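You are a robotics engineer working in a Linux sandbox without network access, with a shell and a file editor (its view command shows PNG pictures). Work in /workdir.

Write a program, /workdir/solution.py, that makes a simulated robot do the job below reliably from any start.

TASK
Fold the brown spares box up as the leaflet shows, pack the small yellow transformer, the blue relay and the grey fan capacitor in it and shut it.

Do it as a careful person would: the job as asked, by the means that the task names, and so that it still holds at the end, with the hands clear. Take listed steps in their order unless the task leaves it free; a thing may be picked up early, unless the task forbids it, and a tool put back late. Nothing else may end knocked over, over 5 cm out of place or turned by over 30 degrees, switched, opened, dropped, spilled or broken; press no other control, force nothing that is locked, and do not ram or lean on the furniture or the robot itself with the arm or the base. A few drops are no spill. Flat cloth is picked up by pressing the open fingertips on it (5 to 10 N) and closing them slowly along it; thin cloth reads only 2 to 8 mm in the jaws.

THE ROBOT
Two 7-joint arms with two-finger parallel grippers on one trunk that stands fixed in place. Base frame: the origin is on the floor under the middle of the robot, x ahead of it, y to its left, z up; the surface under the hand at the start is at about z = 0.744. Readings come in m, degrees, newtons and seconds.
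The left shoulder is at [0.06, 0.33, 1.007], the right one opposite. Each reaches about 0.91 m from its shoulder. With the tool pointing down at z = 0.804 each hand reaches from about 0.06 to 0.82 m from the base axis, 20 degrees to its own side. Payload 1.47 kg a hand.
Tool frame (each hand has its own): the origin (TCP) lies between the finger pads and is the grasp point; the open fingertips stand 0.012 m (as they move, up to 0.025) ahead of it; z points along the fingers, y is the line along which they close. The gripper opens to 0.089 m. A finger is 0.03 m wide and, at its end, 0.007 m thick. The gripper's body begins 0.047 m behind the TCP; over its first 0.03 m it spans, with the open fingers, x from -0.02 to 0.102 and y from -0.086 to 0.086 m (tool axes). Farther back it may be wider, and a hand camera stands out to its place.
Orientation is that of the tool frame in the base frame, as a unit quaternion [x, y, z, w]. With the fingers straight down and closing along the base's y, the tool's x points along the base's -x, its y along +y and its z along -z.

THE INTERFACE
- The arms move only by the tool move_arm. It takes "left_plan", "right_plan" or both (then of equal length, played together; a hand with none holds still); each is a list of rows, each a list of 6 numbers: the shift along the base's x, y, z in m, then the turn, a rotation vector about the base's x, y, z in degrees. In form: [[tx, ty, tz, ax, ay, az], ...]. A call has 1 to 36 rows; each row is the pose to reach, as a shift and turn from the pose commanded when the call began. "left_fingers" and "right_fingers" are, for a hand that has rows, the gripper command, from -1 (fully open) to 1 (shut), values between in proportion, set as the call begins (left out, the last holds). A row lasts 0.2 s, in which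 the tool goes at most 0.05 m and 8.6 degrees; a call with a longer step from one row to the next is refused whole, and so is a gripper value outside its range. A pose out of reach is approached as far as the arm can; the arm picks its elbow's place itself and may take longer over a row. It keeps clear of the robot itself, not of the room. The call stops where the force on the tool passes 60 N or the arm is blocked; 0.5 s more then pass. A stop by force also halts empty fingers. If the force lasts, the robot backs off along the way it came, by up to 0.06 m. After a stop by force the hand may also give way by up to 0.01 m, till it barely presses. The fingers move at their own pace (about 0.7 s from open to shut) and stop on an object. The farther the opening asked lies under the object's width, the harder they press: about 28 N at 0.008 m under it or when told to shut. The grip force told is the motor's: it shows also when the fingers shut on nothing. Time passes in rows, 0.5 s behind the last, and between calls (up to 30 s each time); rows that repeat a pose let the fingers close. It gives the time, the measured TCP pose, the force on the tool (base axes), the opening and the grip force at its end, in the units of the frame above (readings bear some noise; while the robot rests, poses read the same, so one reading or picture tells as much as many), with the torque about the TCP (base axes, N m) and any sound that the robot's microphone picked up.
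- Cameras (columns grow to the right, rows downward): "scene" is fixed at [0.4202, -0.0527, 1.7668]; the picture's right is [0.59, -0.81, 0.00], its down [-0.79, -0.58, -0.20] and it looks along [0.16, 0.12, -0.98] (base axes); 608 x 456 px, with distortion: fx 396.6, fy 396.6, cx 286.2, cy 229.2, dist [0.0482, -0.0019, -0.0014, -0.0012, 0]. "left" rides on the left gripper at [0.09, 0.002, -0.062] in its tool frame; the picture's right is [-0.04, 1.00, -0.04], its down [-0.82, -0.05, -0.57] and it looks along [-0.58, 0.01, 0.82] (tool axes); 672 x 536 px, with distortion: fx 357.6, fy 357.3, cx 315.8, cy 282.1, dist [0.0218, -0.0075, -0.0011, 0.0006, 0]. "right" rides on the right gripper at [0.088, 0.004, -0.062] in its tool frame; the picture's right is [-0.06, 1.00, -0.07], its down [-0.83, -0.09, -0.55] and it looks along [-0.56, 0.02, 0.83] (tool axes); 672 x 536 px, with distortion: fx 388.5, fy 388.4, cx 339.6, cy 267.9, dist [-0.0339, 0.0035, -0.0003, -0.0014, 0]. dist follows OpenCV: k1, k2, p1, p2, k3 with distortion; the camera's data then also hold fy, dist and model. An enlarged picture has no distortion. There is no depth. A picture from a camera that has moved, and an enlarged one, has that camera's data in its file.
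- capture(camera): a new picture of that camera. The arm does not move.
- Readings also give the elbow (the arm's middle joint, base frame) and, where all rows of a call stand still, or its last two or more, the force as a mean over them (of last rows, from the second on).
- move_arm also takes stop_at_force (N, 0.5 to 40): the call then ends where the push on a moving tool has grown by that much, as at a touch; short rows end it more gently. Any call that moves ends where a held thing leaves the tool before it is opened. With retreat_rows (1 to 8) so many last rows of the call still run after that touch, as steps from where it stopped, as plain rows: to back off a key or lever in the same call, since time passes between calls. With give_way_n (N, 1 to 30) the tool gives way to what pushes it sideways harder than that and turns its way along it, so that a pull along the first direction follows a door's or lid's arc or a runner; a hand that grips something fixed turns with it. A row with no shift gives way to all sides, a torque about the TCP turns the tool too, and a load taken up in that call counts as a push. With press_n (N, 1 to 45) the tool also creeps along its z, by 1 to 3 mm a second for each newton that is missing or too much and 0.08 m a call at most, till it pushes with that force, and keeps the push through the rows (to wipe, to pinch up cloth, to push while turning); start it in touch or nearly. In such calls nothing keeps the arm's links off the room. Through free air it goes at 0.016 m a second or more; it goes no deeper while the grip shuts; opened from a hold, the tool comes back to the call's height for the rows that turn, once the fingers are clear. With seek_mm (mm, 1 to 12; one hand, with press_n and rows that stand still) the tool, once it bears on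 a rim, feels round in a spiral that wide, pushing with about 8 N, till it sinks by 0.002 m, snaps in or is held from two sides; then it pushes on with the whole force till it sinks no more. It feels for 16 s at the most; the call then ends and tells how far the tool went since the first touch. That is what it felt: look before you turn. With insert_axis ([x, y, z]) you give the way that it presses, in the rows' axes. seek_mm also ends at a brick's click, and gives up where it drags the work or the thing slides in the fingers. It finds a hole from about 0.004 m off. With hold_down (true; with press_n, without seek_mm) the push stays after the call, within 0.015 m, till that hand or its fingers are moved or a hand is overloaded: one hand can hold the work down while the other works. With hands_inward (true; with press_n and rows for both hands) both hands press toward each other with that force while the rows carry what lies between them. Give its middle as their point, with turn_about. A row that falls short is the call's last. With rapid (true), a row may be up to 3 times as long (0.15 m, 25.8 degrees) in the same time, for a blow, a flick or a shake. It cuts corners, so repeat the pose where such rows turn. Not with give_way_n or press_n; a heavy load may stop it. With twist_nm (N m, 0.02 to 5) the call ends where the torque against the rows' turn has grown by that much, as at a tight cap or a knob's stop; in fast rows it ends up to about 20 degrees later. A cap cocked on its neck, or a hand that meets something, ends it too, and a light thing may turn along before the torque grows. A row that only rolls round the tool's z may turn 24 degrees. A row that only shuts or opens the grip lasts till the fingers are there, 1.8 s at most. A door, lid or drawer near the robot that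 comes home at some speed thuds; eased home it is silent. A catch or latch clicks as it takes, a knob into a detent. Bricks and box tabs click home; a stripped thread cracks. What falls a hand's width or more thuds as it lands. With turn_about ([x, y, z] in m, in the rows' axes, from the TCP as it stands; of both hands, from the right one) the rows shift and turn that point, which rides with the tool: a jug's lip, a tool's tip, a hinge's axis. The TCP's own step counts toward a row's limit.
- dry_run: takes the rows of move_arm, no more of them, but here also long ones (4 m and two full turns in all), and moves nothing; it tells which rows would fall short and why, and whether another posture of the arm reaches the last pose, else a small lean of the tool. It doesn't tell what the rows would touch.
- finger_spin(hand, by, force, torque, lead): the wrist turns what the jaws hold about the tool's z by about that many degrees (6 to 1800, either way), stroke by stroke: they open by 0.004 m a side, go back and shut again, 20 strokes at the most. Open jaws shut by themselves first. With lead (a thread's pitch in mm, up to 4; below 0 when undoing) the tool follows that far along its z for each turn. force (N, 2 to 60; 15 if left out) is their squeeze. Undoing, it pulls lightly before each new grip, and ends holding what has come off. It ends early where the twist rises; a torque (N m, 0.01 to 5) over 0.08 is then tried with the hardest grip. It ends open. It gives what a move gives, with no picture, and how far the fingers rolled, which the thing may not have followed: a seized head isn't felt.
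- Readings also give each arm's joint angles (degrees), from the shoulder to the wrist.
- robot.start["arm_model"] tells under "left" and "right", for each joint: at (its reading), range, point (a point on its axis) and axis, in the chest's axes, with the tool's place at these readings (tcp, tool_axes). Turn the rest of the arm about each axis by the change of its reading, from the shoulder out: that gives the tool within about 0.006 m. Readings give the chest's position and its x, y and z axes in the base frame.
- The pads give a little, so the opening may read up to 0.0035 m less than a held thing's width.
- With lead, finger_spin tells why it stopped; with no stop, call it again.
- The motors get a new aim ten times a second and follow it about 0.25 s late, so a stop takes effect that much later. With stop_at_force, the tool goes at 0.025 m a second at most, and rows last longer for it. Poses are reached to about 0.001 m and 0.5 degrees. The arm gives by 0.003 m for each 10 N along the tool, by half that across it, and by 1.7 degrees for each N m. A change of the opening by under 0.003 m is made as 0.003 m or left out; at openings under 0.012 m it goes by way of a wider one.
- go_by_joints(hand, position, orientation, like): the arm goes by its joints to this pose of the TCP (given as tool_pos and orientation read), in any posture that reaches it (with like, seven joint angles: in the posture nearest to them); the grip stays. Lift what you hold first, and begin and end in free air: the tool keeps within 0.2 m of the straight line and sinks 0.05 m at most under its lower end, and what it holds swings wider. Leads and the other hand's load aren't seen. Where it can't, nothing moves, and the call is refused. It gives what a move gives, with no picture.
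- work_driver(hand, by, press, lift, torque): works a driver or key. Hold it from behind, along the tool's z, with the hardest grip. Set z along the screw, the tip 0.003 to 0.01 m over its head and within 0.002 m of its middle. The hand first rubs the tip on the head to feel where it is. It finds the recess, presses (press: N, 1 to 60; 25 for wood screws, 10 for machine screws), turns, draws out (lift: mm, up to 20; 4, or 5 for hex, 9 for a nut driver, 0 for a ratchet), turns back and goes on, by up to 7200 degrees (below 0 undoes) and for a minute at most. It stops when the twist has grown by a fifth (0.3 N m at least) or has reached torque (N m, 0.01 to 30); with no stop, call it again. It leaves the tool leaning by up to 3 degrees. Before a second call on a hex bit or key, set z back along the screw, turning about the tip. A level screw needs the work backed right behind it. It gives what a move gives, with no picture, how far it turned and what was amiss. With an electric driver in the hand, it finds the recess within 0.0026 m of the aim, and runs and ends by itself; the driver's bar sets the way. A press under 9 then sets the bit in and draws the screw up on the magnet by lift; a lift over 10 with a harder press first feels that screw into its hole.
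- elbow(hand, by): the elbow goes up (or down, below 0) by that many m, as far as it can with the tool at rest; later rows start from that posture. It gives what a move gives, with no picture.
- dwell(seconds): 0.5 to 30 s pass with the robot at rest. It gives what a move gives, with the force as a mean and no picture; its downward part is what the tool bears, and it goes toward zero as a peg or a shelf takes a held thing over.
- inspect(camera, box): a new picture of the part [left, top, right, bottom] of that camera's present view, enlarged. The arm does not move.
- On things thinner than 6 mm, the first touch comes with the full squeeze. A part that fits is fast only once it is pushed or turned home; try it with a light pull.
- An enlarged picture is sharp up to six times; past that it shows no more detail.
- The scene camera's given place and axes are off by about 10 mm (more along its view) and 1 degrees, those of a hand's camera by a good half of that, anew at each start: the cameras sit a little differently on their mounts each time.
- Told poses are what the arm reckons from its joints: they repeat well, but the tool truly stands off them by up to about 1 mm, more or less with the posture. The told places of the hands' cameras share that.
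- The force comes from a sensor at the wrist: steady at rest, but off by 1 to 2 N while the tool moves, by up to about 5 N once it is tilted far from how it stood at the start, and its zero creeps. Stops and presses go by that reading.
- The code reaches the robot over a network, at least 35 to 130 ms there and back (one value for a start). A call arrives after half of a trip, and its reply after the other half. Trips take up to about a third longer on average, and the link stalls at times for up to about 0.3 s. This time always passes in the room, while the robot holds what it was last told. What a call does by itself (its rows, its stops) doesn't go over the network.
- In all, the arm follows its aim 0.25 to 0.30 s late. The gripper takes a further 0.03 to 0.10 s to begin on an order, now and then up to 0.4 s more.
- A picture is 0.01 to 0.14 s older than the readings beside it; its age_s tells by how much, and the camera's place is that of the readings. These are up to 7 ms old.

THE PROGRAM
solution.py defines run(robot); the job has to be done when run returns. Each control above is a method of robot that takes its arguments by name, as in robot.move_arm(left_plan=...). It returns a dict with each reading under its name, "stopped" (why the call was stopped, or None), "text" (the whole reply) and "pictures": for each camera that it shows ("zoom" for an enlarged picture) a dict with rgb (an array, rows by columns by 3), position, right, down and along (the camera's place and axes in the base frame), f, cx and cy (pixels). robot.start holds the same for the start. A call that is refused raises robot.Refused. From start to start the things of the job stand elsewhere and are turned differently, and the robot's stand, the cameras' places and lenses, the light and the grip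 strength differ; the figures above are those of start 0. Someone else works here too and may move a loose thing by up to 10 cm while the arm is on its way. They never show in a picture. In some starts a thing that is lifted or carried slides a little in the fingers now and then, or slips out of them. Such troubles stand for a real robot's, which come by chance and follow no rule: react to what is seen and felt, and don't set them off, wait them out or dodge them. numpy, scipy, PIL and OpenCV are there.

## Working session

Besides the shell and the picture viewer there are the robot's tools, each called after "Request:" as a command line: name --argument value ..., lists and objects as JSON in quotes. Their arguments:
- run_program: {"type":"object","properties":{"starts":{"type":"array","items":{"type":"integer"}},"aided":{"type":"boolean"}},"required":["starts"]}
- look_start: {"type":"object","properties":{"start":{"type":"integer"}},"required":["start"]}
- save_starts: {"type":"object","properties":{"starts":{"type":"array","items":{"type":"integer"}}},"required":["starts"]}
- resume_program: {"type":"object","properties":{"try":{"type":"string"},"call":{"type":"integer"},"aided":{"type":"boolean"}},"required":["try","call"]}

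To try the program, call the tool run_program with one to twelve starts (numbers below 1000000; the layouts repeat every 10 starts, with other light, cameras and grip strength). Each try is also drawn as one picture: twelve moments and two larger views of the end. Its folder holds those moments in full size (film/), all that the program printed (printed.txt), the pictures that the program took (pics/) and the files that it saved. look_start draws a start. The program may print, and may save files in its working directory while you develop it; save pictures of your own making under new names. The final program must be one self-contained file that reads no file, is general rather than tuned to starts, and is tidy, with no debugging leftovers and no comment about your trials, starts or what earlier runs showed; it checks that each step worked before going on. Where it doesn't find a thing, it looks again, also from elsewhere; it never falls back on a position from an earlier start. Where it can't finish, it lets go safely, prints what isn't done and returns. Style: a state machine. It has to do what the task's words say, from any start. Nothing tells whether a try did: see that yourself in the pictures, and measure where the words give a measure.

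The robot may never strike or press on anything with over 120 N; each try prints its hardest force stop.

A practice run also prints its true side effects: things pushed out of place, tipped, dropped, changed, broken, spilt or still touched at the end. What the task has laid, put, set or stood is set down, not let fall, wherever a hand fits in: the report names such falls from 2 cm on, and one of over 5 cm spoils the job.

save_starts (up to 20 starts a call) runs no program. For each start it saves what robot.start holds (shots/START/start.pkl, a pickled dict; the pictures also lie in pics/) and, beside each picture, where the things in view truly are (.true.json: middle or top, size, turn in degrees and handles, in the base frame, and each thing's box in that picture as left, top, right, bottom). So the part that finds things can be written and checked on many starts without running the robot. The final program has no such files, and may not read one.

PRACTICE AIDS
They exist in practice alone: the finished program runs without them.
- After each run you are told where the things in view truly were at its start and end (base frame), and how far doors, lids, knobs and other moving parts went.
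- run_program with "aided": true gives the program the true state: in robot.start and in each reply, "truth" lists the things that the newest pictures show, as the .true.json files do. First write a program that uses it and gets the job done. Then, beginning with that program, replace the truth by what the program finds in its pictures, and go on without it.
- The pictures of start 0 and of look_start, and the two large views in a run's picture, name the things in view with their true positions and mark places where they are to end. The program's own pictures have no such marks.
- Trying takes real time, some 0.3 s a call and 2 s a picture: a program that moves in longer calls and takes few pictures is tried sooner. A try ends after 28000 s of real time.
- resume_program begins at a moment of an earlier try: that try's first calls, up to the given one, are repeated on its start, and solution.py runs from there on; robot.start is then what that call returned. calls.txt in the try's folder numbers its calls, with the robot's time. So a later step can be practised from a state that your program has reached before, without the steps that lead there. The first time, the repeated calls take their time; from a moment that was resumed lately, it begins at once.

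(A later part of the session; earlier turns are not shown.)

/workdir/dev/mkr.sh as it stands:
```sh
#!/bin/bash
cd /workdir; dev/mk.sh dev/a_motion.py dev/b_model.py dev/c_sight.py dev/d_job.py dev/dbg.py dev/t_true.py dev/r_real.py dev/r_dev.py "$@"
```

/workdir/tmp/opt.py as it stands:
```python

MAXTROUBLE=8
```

View /workdir/tmp/ver_067_open.png

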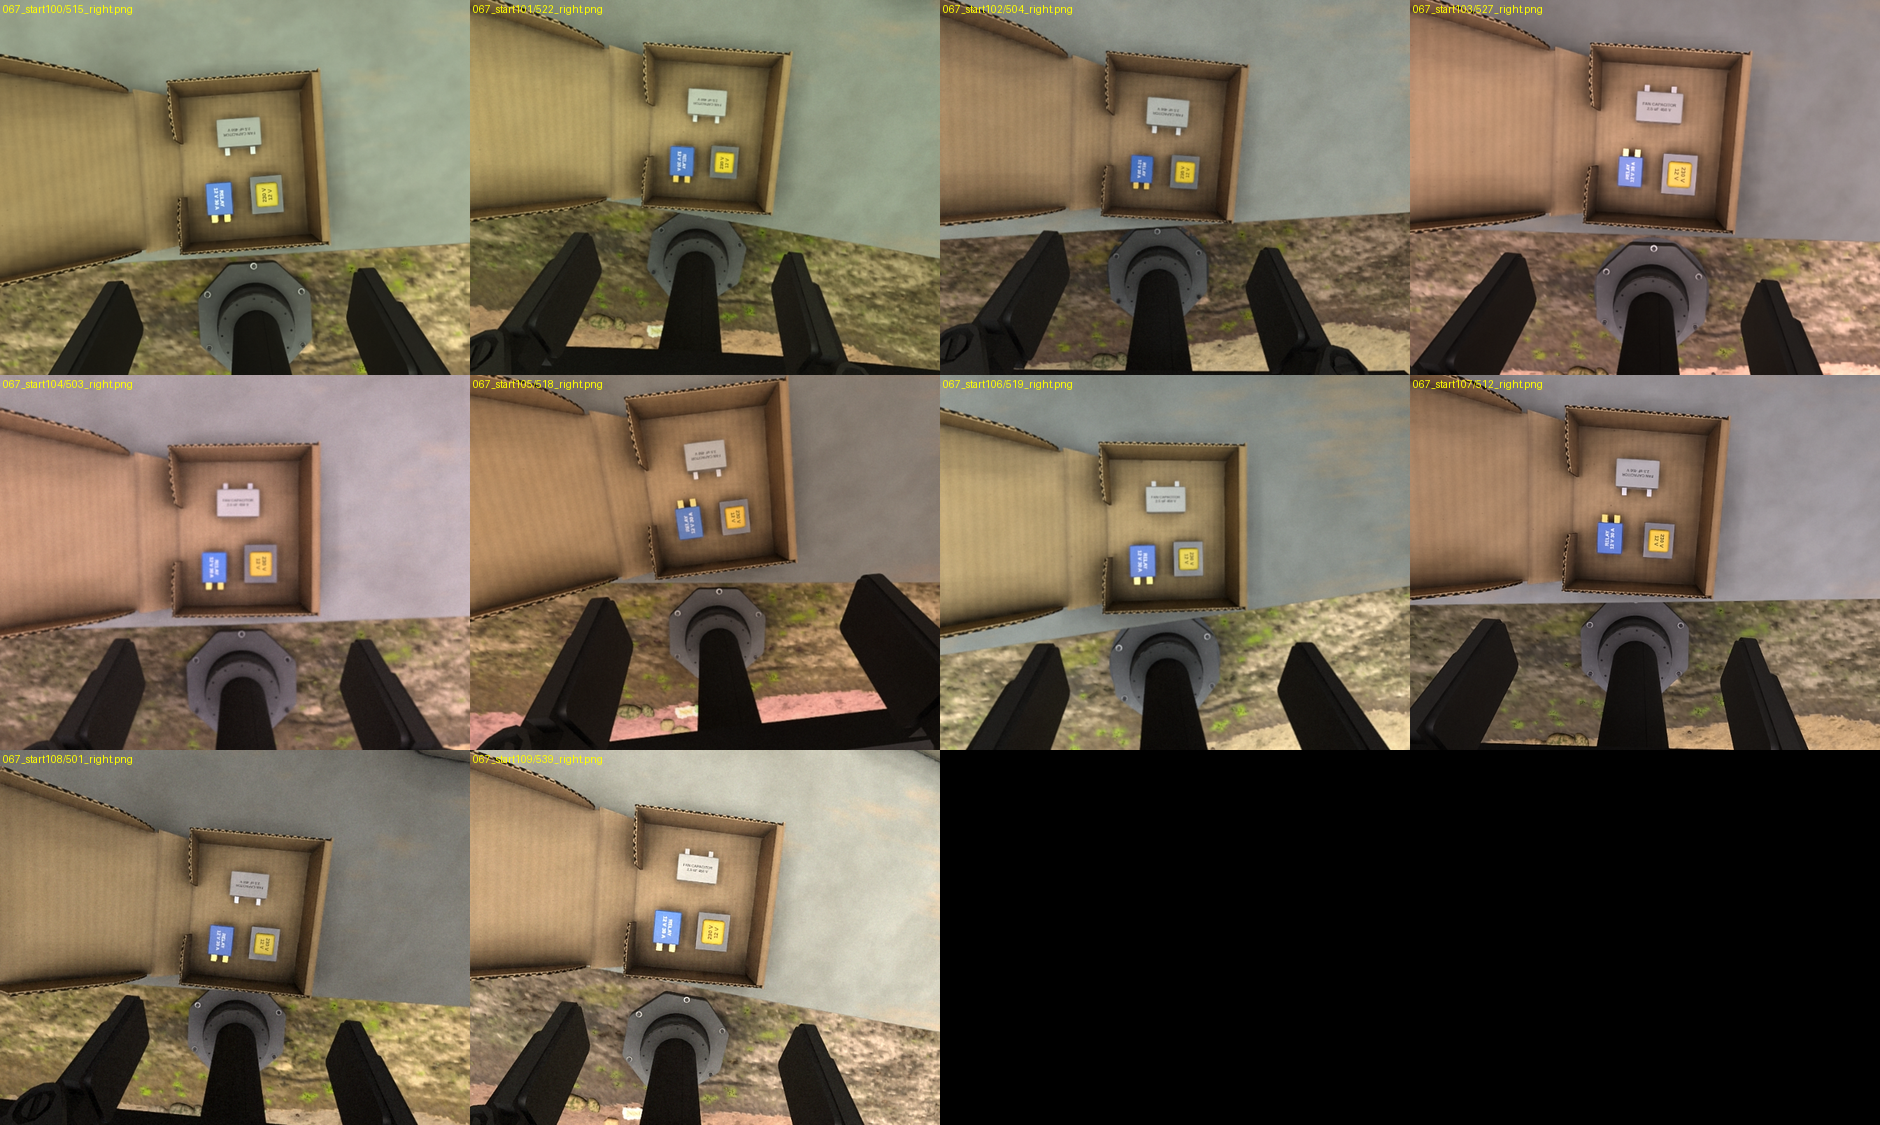

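View /workdir/tmp/ver_067_shut.png

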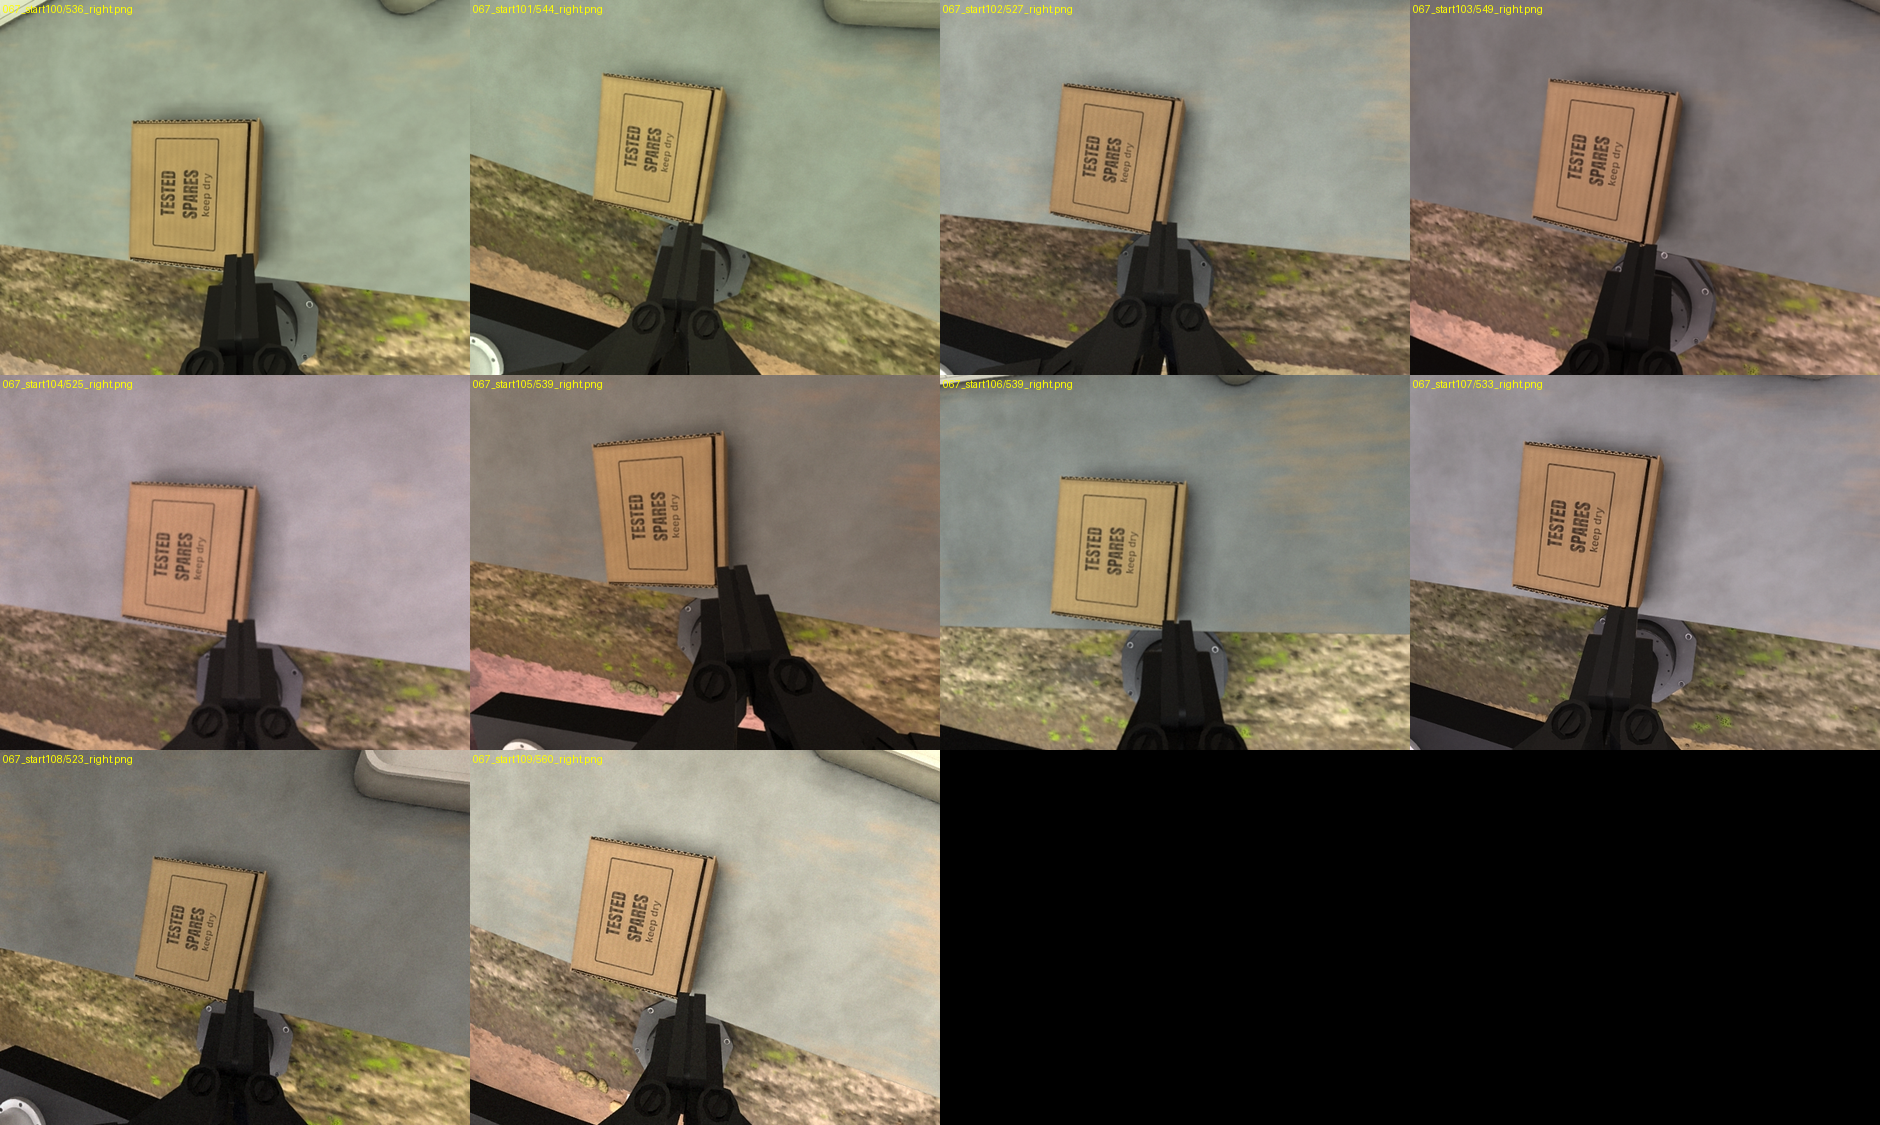

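```bash
cd /workdir && ls runs/067_start104 && sed -n 1,75p runs/067_start104/calls.txt | cut -c1-220 | paste - - - | column -t -s$'\t'; echo; sed -n 85,150p runs/067_start109/calls.txt | cut -c1-220| paste - - - | column -t -s$'\t'; cat dev/r_dev.py; cat dev/r.sh
```

```text
calls.txt
film
film.png
pics
printed.txt
solution.py



MAXTROUBLE=3; UNTIL=None
class Enough(Exception): pass
def devjob(robot):
    spy=Spy(robot); job=Job(spy); n=[0]; V=Counter()
    def pr(*a):
        log('PRINT',*a); n[0]+=1
        if n[0]>=MAXTROUBLE: raise Enough
    globals()['print']=pr
    import functools,types
    for name in 'survey clear sides ears front_wall roll back_wall wings flap pack shut'.split():
        def mk(f,name=name):
            @functools.wraps(f)
            def g(self):
                log('== %s at call %d'%(name,spy.n))
                with open('states.pkl','ab') as fh: pickle.dump((name,spy.n,dump_job(self)),fh)
                V[name]+=1
                if name=='shut' and V[name]>3 or name==UNTIL: raise Enough
                return f(self)
            return g
        if not hasattr(getattr(Job,name),'__wrapped__'): setattr(Job,name,mk(getattr(Job,name)))
    return job
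def dump_job(j):
    return j.box and dict(outcomes=j.outcomes,box=(j.box.place.tolist(),float(j.box.table),{k:float(v) for k,v in j.box.angle.items()}),bench=None if j.bench is None else (j.bench.origin.tolist(),float(j.bench.yaw)),
        parts={k:(p.frame.origin.tolist(),float(p.frame.yaw),p.size.tolist()) for k,p in j.parts.items()},packed=sorted(j.packed),bends={k:float(v) for k,v in j.bends.items()},locked=bool(j.locked),
        mounts={k:np.array(v).tolist() for k,v in getattr(j.sight,'mounts',{}).items()})
def run(robot):
    try: devjob(robot).run(); log('== END')
    except Enough: log('== GAVE UP')
#!/bin/bash
# anomalies of a run, compactly
cd /workdir/dev; python3 s.py $1 | grep -v '^[a-z_]*@' | grep -v 'heard:click' | grep -Ev 'SEE (capacitor|relay|transformer) NONE' | sed 's/; the commanded pose.*//; s/While trying to //' | awk '/JOINTS/{if(j++<1)print;next}{j=0;print}' | cut -c1-150
for d in ../runs/$1*; do echo $(basename $d) $(grep '^== ' $d/log.txt | cut -d' ' -f2 | uniq -c | awk '{printf "%s%s ",$2,$1}'); donebash: column: command not found
bash: column: command not found
```

```bash
cd /workdir && sed -n 1,75p runs/067_start104/calls.txt | cut -c1-220 | paste - - - - ; echo; sed -n 85,150p runs/067_start109/calls.txt | cut -c1-220| paste - - - -; cat dev/dbg.py | head -120; dev/mkr.sh tmp/opt.py; echo "UNTIL='ears'" >> solution.py
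```

```text
1 0.1 s capture	2 0.2 s capture	3 5.7 s move_arm	4 8.6 s move_arm
5 11.3 s go_by_joints	6 13.6 s go_by_joints	7 13.7 s capture	8 13.8 s capture
9 20.7 s move_arm	10 20.8 s capture	11 21.0 s capture	12 24.3 s move_arm
13 27.2 s move_arm	14 28.5 s move_arm	15 29.7 s move_arm	16 32.8 s move_arm
17 35.0 s move_arm	18 35.1 s capture	19 36.7 s move_arm	20 36.8 s capture
21 40.3 s move_arm	22 40.4 s capture	23 42.9 s move_arm	24 43.0 s capture
25 46.6 s move_arm	26 46.7 s capture	27 48.2 s move_arm	28 48.3 s capture
29 51.2 s move_arm	30 54.0 s move_arm	31 55.3 s move_arm	32 56.3 s move_arm
33 59.6 s move_arm	34 62.7 s move_arm	35 63.8 s move_arm	36 65.0 s move_arm
37 66.5 s move_arm	38 68.0 s move_arm	39 68.1 s capture	40 70.4 s move_arm
41 70.5 s capture	42 72.5 s move_arm	43 74.1 s move_arm	44 74.2 s capture
45 75.7 s move_arm	46 75.8 s capture	47 79.6 s move_arm	48 82.4 s move_arm
49 83.9 s move_arm	50 84.9 s move_arm	51 88.2 s move_arm	52 91.3 s move_arm
53 92.4 s move_arm	54 93.7 s move_arm	55 95.1 s move_arm	56 96.6 s move_arm
57 96.7 s capture	58 98.3 s move_arm	59 98.4 s capture	60 100.4 s move_arm
61 102.3 s move_arm	62 102.4 s capture	63 103.4 s move_arm	64 104.4 s move_arm
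65 106.4 s go_by_joints	66 107.2 s move_arm	67 108.8 s move_arm	68 108.9 s capture
69 110.7 s move_arm	70 110.8 s capture	71 114.4 s go_by_joints	72 117.5 s move_arm
73 121.2 s move_arm	74 122.4 s move_arm	75 123.5 s move_arm	

85 142.8 s move_arm	86 146.7 s move_arm	87 148.7 s move_arm	88 150.9 s move_arm
89 152.3 s move_arm	90 153.2 s move_arm	91 158.2 s move_arm	92 159.0 s move_arm
93 160.7 s move_arm	94 163.9 s move_arm	95 164.1 s capture	96 164.2 s capture
97 166.8 s move_arm	98 168.8 s move_arm	99 171.5 s move_arm	100 172.9 s move_arm
101 173.7 s move_arm	102 177.3 s move_arm	103 179.3 s move_arm	104 181.7 s move_arm
105 183.1 s move_arm	106 191.1 s move_arm	107 192.6 s move_arm	108 194.2 s move_arm
109 195.6 s move_arm	110 196.9 s move_arm	111 200.1 s move_arm	112 202.4 s go_by_joints
113 202.5 s capture	114 202.6 s capture	115 206.6 s move_arm	116 208.6 s move_arm
117 211.5 s move_arm	118 212.3 s move_arm	119 215.2 s move_arm	120 217.2 s move_arm
121 220.0 s move_arm	122 221.6 s move_arm	123 226.2 s move_arm	124 227.7 s move_arm
125 229.1 s move_arm	126 230.4 s move_arm	127 232.0 s move_arm	128 233.1 s move_arm
129 234.5 s move_arm	130 235.6 s move_arm	131 236.5 s go_by_joints	132 238.8 s move_arm
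133 238.9 s capture	134 239.1 s capture	135 242.2 s move_arm	136 244.2 s move_arm
137 246.6 s move_arm	138 247.9 s move_arm	139 248.8 s move_arm	140 251.2 s move_arm
141 253.2 s move_arm	142 255.8 s move_arm	143 257.2 s move_arm	144 262.1 s move_arm
145 263.7 s move_arm	146 265.1 s move_arm	147 266.4 s move_arm	148 269.7 s move_arm
149 269.8 s capture	150 270.0 s capture		
import pickle
np.set_printoptions(precision=4, suppress=True, linewidth=200)
SHORT={'left side':'LS','right side':'RS','left front ear':'LFE','right front ear':'RFE','left back ear':'LBE','right back ear':'RBE','front wall':'FW','wall top':'WT','inner wall':'IW','back wall':'BW','lid':'LID','lid flap':'FL','left lid wing':'LW','right lid wing':'RW'}
def truth(r):
    return {t['name'].replace('brown spares box ','').replace('brown spares ',''):t for t in r.get('truth',[])}
def log(*a):
    with open('log.txt','a') as f: f.write(' '.join(map(str,a))+'\n')
class Spy:
    """Logs every call."""
    def __init__(s,robot):
        s._r=robot; s.start=robot.start; s.Refused=robot.Refused; s.n=0; s.last={}; s.now=robot.start; s.T=truth(robot.start)
    def __getattr__(s,name):
        def call(**kw):
            before=s.now; r=getattr(s._r,name)(**kw); s.n+=1; s.now=r if 'left_tool_pos' in r else s.now; T=truth(r); s.T.update(T)
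            o='%d %s t%.0f'%(s.n,name[:4]+''.join(h[0].upper() for h in ('left','right') if h+'_plan' in kw),r.get('time_s',-1))
            cur={k:round(T[n]['now']) for n,k in SHORT.items() if n in T}
            if 'box' in T: cur['box']='(%d,%d,%d)y%gt%g'%(*np.round(np.array(T['box']['centre'])*1000),T['box']['yaw'],T['box']['tilt'])
            for k,v in cur.items():
                if s.last.get(k,0)!=v: o+=' %s%s'%(k,v)
            s.last.update(cur)
            for h in ('left','right'):
                f=r.get(h+'_mean force',r.get(h+'_wrist_force',[0,0,0]))
                if np.linalg.norm(f)>1.5: o+=' F%s(%.1f,%.1f,%.1f)'%(h[0],*f)
                if r.get(h+'_finger_force',0)>2 and r[h+'_gripper_width']>0.0003: o+=' G%s%.1f/%.0fN'%(h[0],r[h+'_gripper_width']*1000,r[h+'_finger_force'])
                if r.get(h+'_elbow',[0,0,2])[2]<1.0: o+=' ELBOW%s%.2f'%(h[0],r[h+'_elbow'][2])
            if name=='move_arm' and 'left_tool_pos' in before:
                c=plan_clearance(before,r,kw)
                if c[0]<0.012: o+=' NEAR%.0f:%s/%s'%(c[0]*1000,c[1],c[2])
                for h in HANDS:
                    q=r[h+'_joint angles']
                    if abs(q[6])>172 or q[3]>180 or abs(q[4])>160 or q[5]<-85: o+=' JOINTS%s%s'%(h[0],np.round(q).astype(int))
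            if r.get('stopped'): o+=' STOP '+r['stopped'][11:80]
            for k,v in r.items():
                if 'sound' in k or 'hear' in k or 'microph' in k: o+=' %s:%s'%(k,v)
                elif 'reach' in k or 'clear' in k: o+=' SHORT %s %s'%(k[0],str(v)[:130])
            log(o)
            with open('calls.pkl','ab') as f: pickle.dump((name,kw,{k:v for k,v in r.items() if k!='pictures'}),f)
            return r
        return call
def true_pose(T):
    b=T['box']; yaw=b['yaw']; o=np.array(b['centre'])
    for n in ('back wall','front wall'):
        pass
    return o,yaw
def snap(robot,centre,half=0.17):
    c=SCENE if 'scene' not in robot.start['pictures'] else robot.start['pictures']['scene']
    if c is None: c=robot.capture(camera='scene')['pictures']['scene']; globals()['SCENE']=c
    d=np.array(centre)-c['position']; z=d@c['along']
    u=c['cx']+c['f']*(d@c['right'])/z; v=c['cy']+c['f']*(d@c['down'])/z; h=c['f']*half/z
    robot.inspect(camera='scene',box=[int(max(0,u-h*1.33)),int(max(0,v-h)),int(min(607,u+h*1.33)),int(min(455,v+h))])
SCENE=None
def _boxes(jaw):
    k=0.05+0.41*jaw; t=tip_ahead(jaw)
    B={'body':((-0.03,-0.052,-0.08),(0.03,0.052,-0.047)),'body2':((-0.0375,-0.05,-0.15),(0.0375,0.05,-0.08)),'block':((-0.056,-0.02,-0.12),(-0.03,0.02,-0.076)),
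       'cam':((0.07,-0.018,-0.1),(0.118,0.022,-0.055)),'bracket':((0.03,-0.008,-0.11),(0.09,0.01,-0.07)),'wrist':((-0.038,-0.038,-0.3),(0.038,0.038,-0.15))}
    for s in (-1,1):
        y=sorted((s*jaw/2,s*(jaw/2+0.008))); B['pad%d'%s]=((-0.015,y[0],t-0.04),(0.015,y[1],t))
        y=sorted((s*jaw/2,s*k)); B['knuckle%d'%s]=((-0.015,y[0],-0.07),(0.015,y[1],t-0.045))
    return {n:(np.array(a),np.array(b)) for n,(a,b) in B.items()}
_G=np.array([(i,j,k) for i in np.linspace(0,1,4) for j in np.linspace(0,1,4) for k in np.linspace(0,1,5)])
def clearance(pl,jl,pr,jr):
    if np.linalg.norm(pl[0]-pr[0])>0.35: return 1,'',''
    best=(1,'','')
    for (pa,ja,pb,jb,sw) in ((pl,jl,pr,jr,1),(pr,jr,pl,jl,-1)):
        A=_boxes(ja); names=list(A); P=np.vstack([a+(b-a)*_G for a,b in A.values()]); Q=((P@pa[1].T+pa[0])-pb[0])@pb[1]
        for n,(a,b) in _boxes(jb).items():
            e=np.maximum(a-Q,Q-b); d=np.linalg.norm(np.maximum(e,0),axis=1)+np.minimum(e.max(1),0); i=d.argmin()
            if d[i]<best[0]: best=(d[i],)+(names[i//len(_G)],n)[::sw]
    return best
def plan_clearance(before,after,kw):
    P={h:(np.array(before[h+'_tool_pos']),Rotation.from_quat(before[h+'_orientation']).as_matrix()) for h in HANDS}
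    n=max(len(kw.get(h+'_plan',[])) for h in HANDS); best=(1,'','')
    for i in range(n):
        Q={h:(P[h][0]+kw[h+'_plan'][i][:3],Rotation.from_rotvec(kw[h+'_plan'][i][3:],degrees=True).as_matrix()@P[h][1]) if h+'_plan' in kw else P[h] for h in HANDS}
        best=min(best,clearance(Q['left'],min(JAW_MAX,after['left_gripper_width']),Q['right'],min(JAW_MAX,after['right_gripper_width'])))
    return best
```

Request:
run_program --starts '[104,109]' --aided true

```text
start 104: the program ran to its end; ended at 297 s after 166 calls; force stops 0; side effects: none; picture: runs/068_start104/film.png
truly, at the start (base frame, m): brown spares box middle [0.596, 0.092, 0.748], turned -48.0 degrees; small yellow transformer middle [0.779, -0.122, 0.757], turned -68.0 degrees; brown spares box inside top [0.597, 0.093, 0.749], turned -48.0 degrees; blue relay middle [0.617, -0.178, 0.757], turned 161.0 degrees; grey fan capacitor middle [0.707, -0.16, 0.756], turned -54.0 degrees; brown spares box left front ear middle [0.446, 0.106, 0.748], turned to -0.0 degrees (shut 90.0, open 0.0); brown spares box right front ear middle [0.593, -0.059, 0.748], turned to -0.0 degrees (shut 90.0, open 0.0); brown spares box left side middle [0.522, 0.174, 0.748], turned to 0.0 degrees (shut 90.0, open 0.0); brown spares box inner wall middle [0.48, -0.011, 0.748], turned to -0.0 degrees (shut 90.0, open 0.0); brown spares box wall top middle [0.5, 0.006, 0.748], turned to -0.0 degrees (shut 90.0, open 0.0); brown spares box left back ear middle [0.597, 0.241, 0.748], turned to 0.0 degrees (shut 90.0, open 0.0); brown spares box front wall middle [0.521, 0.025, 0.748], turned to -0.0 degrees (shut 90.0, open 0.0); brown spares box back wall middle [0.671, 0.159, 0.748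], turned to -0.0 degrees (shut 90.0, open 0.0); brown spares box right side middle [0.669, 0.009, 0.748], turned to 0.0 degrees (shut 90.0, open 0.0); brown spares box left lid wing middle [0.678, 0.299, 0.748], turned to 0.0 degrees (shut 90.0, open 0.0)
truly, at the end (base frame, m): brown spares box middle [0.454, 0.104, 0.748], turned -91.0 degrees; small yellow transformer middle [0.555, -0.291, 0.757], turned -180.0 degrees; brown spares box inside top [0.456, 0.104, 0.749], turned -91.0 degrees; blue relay middle [0.55, -0.439, 0.757], turned -180.0 degrees; grey fan capacitor middle [0.559, -0.364, 0.756], turned -89.0 degrees; brown spares box left side middle [0.455, 0.19, 0.772], turned to 92.0 degrees (shut 90.0, open 0.0); brown spares box right side middle [0.453, 0.018, 0.772], turned to 91.1 degrees (shut 90.0, open 0.0); brown spares box left back ear middle [0.55, 0.205, 0.772], turned to -39.6 degrees (shut 90.0, open 0.0); brown spares box right back ear middle [0.547, 0.0, 0.772], turned to -37.8 degrees (shut 90.0, open 0.0); brown spares box left front ear middle [0.36, 0.209, 0.772], turned to -38.9 degrees (shut 90.0, open 0.0); brown spares box right front ear middle [0.356, 0.001, 0.772], turned to -37.8 degrees (shut 90.0, open 0.0); brown spares box back wall middle [0.555, 0.102, 0.748], turned to -0.0 degrees (shut 90.0, open 0.0); brown spares box front wall middle [0.353, 0.105, 0.747], turned to -1.0 degrees (shut 90.0, open 0.0); brown spares box right lid wing middle [0.652, 0.001, 0.748], turned to 0.0 degrees (shut 90.0, open 0.0); brown spares box left lid wing middle [0.655, 0.201, 0.748], turned to 0.0 degrees (shut 90.0, open 0.0); brown spares box wall top middle [0.326, 0.106, 0.747], turned to -0.1 degrees (shut 90.0, open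 0.0)
truly, parts that move: brown spares box left front ear turns from 90 (shut) to 0 (open) degrees: -0 at the start, -71.6 to -0 on the way, -38.9 at the end; brown spares box right front ear turns from 90 (shut) to 0 (open) degrees: -0 at the start, -70.6 to -0 on the way, -37.8 at the end; brown spares box left side turns from 90 (shut) to 0 (open) degrees: 0 at the start, 0 to 159.1 on the way, 92 at the end; brown spares box inner wall turns from 90 (shut) to 0 (open) degrees: -0 at the start, -0 to -0 on the way, -0 at the end; brown spares box wall top turns from 90 (shut) to 0 (open) degrees: -0 at the start, -0.1 to -0 on the way, -0.1 at the end; brown spares box left back ear turns from 90 (shut) to 0 (open) degrees: 0 at the start, -73 to 0 on the way, -39.6 at the end; brown spares box front wall turns from 90 (shut) to 0 (open) degrees: -0 at the start, -1 to -0 on the way, -1 at the end; brown spares box back wall turns from 90 (shut) to 0 (open) degrees: -0 at the start, -1.1 to -0 on the way, -0 at the end

start 109: the program ran to its end; ended at 375 s after 190 calls; force stops 0; side effects: none; picture: runs/068_start109/film.png
truly, at the start (base frame, m): brown spares box middle [0.629, 0.14, 0.744], turned -2.0 degrees; small yellow transformer middle [0.785, 0.085, 0.753], turned 30.0 degrees; brown spares box inside top [0.629, 0.142, 0.745], turned -2.0 degrees; blue relay middle [0.76, -0.1, 0.753], turned 154.0 degrees; grey fan capacitor middle [0.653, -0.186, 0.752], turned -82.0 degrees; brown spares box left side middle [0.518, 0.144, 0.744], turned to -0.0 degrees (shut 90.0, open 0.0); brown spares box left back ear middle [0.522, 0.244, 0.744], turned to 0.0 degrees (shut 90.0, open 0.0); brown spares box left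 front ear middle [0.514, 0.042, 0.744], turned to -0.0 degrees (shut 90.0, open 0.0); brown spares box left lid wing middle [0.535, 0.343, 0.744], turned to 0.0 degrees (shut 90.0, open 0.0); brown spares box back wall middle [0.632, 0.241, 0.744], turned to -0.0 degrees (shut 90.0, open 0.0); brown spares box inner wall middle [0.623, -0.015, 0.744], turned to 0.0 degrees (shut 90.0, open 0.0); brown spares box front wall middle [0.625, 0.039, 0.744], turned to -0.0 degrees (shut 90.0, open 0.0); brown spares box wall top middle [0.624, 0.012, 0.744], turned to -0.0 degrees (shut 90.0, open 0.0); brown spares box lid middle [0.636, 0.336, 0.744], turned to 0.0 degrees (shut 90.0, open 0.0); brown spares box right side middle [0.739, 0.136, 0.744], turned to 0.0 degrees (shut 90.0, open 0.0)
truly, at the end (base frame, m): brown spares box middle [0.501, 0.106, 0.744], turned -97.0 degrees; small yellow transformer middle [0.546, -0.299, 0.753], turned -8.0 degrees; brown spares box inside top [0.503, 0.105, 0.745], turned -97.0 degrees; brown spares box left front ear middle [0.418, 0.221, 0.768], turned to -37.9 degrees (shut 90.0, open 0.0); brown spares box right side middle [0.49, 0.02, 0.768], turned to 91.4 degrees (shut 90.0, open 0.0); brown spares box left side middle [0.512, 0.191, 0.768], turned to 91.6 degrees (shut 90.0, open 0.0); brown spares box right front ear middle [0.392, 0.015, 0.768], turned to -37.7 degrees (shut 90.0, open 0.0); brown spares box right back ear middle [0.582, -0.008, 0.768], turned to -39.1 degrees (shut 90.0, open 0.0); brown spares box left back ear middle [0.607, 0.196, 0.768], turned to -39.7 degrees (shut 90.0, open 0.0); brown spares box front wall middle [0.401, 0.118, 0.743], turned to -1.5 degrees (shut 90.0, open 0.0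); brown spares box wall top middle [0.374, 0.121, 0.742], turned to -1.1 degrees (shut 90.0, open 0.0); brown spares box inner wall middle [0.347, 0.125, 0.741], turned to -0.7 degrees (shut 90.0, open 0.0); brown spares box back wall middle [0.601, 0.093, 0.744], turned to 0.0 degrees (shut 90.0, open 0.0); brown spares box right lid wing middle [0.686, -0.019, 0.744], turned to 0.1 degrees (shut 90.0, open 0.0); brown spares box left lid wing middle [0.711, 0.18, 0.744], turned to 0.1 degrees (shut 90.0, open 0.0); brown spares box lid middle [0.696, 0.081, 0.744], turned to -0.0 degrees (shut 90.0, open 0.0)
truly, parts that move: brown spares box left side turns from 90 (shut) to 0 (open) degrees: -0 at the start, -0 to 159.3 on the way, 91.6 at the end; brown spares box left back ear turns from 90 (shut) to 0 (open) degrees: 0 at the start, -73.5 to 0.3 on the way, -39.7 at the end; brown spares box left front ear turns from 90 (shut) to 0 (open) degrees: -0 at the start, -70.2 to -0 on the way, -37.9 at the end; brown spares box left lid wing turns from 90 (shut) to 0 (open) degrees: 0 at the start, 0 to 0.1 on the way, 0.1 at the end; brown spares box back wall turns from 90 (shut) to 0 (open) degrees: -0 at the start, -1 to 0.3 on the way, 0 at the end; brown spares box inner wall turns from 90 (shut) to 0 (open) degrees: 0 at the start, -0.7 to 0 on the way, -0.7 at the end; brown spares box front wall turns from 90 (shut) to 0 (open) degrees: -0 at the start, -1.6 to -0 on the way, -1.5 at the end; brown spares box wall top turns from 90 (shut) to 0 (open) degrees: -0 at the start, -1.1 to -0 on the way, -1.1 at the end
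```

```bash
cd /workdir && cp tmp/final_v1.py solution.py; dev/r.sh 068; grep -n -B8 -A6 "PRINT" runs/068_start104/log.txt | cut -c1-260; echo; grep -n -B22 -A50 "PRINT" runs/068_start109/log.txt | cut -c1-260
```

```text
##### 068_start104 166 297.1 s capture
    63 SHORT r row 1 (row 1: the arm can't take that pose from this posture; short by 0.029 m and 2.0 degrees)
    PRINT set the parts aside: a pose is out of reach
    PRINT set the parts aside: stopped in row 6 (right hand): the held thing left the tool
GAVE UP  
##### 068_start109 190 374.8 s capture
    PRINT set the parts aside: the fingers did not close on the part
GAVE UP  
068_start104 survey1 clear6 sides5 ears1 GAVE1
068_start109 survey1 clear5 sides7 ears1 GAVE1
80-SEE capacitor (557 -364 2) size 30 47 19 err -2.4 -0.4 1 
81-SEE relay (556 -440 -1) size 34 27 20 err -5.7 0.6 -1 
82-SEE transformer NONE
83-== clear at call 59
84-60 moveL t95
85-61 moveR t97
86-62 capt t-1
87-63 moveR t98 SHORT r row 1 (row 1: the arm can't take that pose from this posture; short by 0.029 m and 2.0 degrees)
88:PRINT While trying to set the parts aside: a pose is out of reach
89-64 moveR t99
90-65 go_b t101
91-== clear at call 65
92-66 moveL t102
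93-67 moveR t103
94-68 capt t-1
--
98-SEE relay NONE
99-SEE transformer (776 -121 110) size 36 34 18 err -2.2 -2.7 -2 
100-71 go_b t109
101-72 moveR t111
102-73 moveR t114
103-74 moveR t116 Gr43.6/22N
104-75 moveR t117 Fr(0.0,0.1,-2.2) Gr43.6/22N
105-76 moveR t118 STOP row 6 (right hand): the held thing left the tool; the commanded pose 
106:PRINT While trying to set the parts aside: stopped in row 6 (right hand): the held thing left the tool; the commanded pose is now the measured one
107-77 moveR t120 STOP row 7 (right hand): the force on the tool changed by as much as was a
108-78 moveR t121 STOP row 2 (right hand): the force on the tool changed by as much as was a
109-79 moveR t123
110-80 moveR t124
111-== clear at call 80
112-81 moveL t125

23-19 capt t-1
24-SEE capacitor (649 -187 7) size 29 46 18 err -3.8 -0.5 -1 
25-SEE relay (765 -102 155) size 38 30 21 err -5.7 -0.7 1 
26-SEE transformer (784 81 29) size 39 33 17 err -2.4 -3.0 -1 
27-20 moveR t36 Fr(-0.1,2.1,0.9)
28-21 capt t-1
29-22 moveR t38 Fr(-0.4,1.6,0.5)
30-23 capt t-1
31-SEE capacitor (650 -187 9) size 28 45 17 err -3.5 -0.1 1 
32-SEE relay (766 -101 153) size 38 30 19 err -6.1 -2.1 -1 
33-SEE transformer NONE
34-24 moveR t41 Fr(-0.3,1.8,0.6)
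35-25 capt t-1
36-26 moveR t43 Fr(-0.2,1.7,0.4)
37-27 capt t-1
38-SEE capacitor (649 -187 8) size 29 46 19 err -4.0 -0.4 0 
39-SEE relay (765 -102 154) size 38 29 21 err -5.8 -0.7 -0 
40-SEE transformer NONE
41-28 moveR t47
42-29 moveR t51
43-30 moveR t53
44-31 moveR t55
45:PRINT While trying to set the parts aside: the fingers did not close on the part
46-32 moveR t56
47-33 moveR t58
48-34 moveR t60
49-== clear at call 34
50-35 moveL t60
51-36 moveR t63 Fr(-0.1,1.6,0.4)
52-37 capt t-1
53-38 moveR t65 Fr(-0.4,1.8,0.3)
54-39 capt t-1
55-SEE capacitor (718 -177 8) size 29 46 18 err -3.9 -0.5 0 
56-SEE relay (766 -102 153) size 38 30 21 err -5.7 -0.9 -1 
57-SEE transformer NONE
58-40 moveR t68 Fr(-0.1,2.8,0.7)
59-41 capt t-1
60-42 moveR t70 Fr(-0.5,2.7,0.9)
61-43 capt t-1
62-SEE capacitor (719 -177 8) size 29 46 16 err -3.3 -0.4 0 
63-SEE relay (766 -101 154) size 38 30 20 err -5.8 -1.5 0 
64-SEE transformer (785 83 30) size 39 34 16 err -1.2 -2.1 -0 
65-44 moveR t75
66-45 moveR t78
67-46 moveR t80 Gr45.9/28N
68-47 moveR t81 Gr45.9/28N
69-48 moveR t87 Gr45.9/28N
70-49 moveR t90 Gr45.9/28N STOP row 12 (right hand): the force on the tool changed by as much as was 
71-50 moveR t91 Gr45.9/27N STOP row 3 (right hand): the force on the tool changed by as much as was a
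72-51 moveR t92
73-52 moveR t94
74-53 moveR t95 Fr(0.1,1.5,0.2)
75-54 capt t-1
76-55 moveR t97 Fr(-0.4,1.7,0.3)
77-56 capt t-1
78-SEE capacitor (524 -447 -6) size 29 46 18 err -3.4 0.3 1 
79-SEE relay NONE
80-SEE transformer NONE
81-== clear at call 56
82-57 moveL t99 Fr(-0.3,1.7,0.3)
83-58 moveR t101 Fr(0.0,2.8,1.0)
84-59 capt t-1
85-60 moveR t103 Fr(-0.1,1.7,1.1)
86-61 capt t-1
87-SEE capacitor NONE
88-SEE relay (765 -102 155) size 38 29 22 err -5.3 -0.5 1 
89-SEE transformer (782 86 31) size 39 32 19 err -2.0 2.6 1 
90-62 go_b t108 Fr(-0.6,3.2,0.7)
91-63 moveR t111
92-64 moveR t114
93-65 moveR t115 Gr30.0/28N
94-66 moveR t116 Gr30.0/27N
95-67 moveR t122 Gr30.0/28N
```

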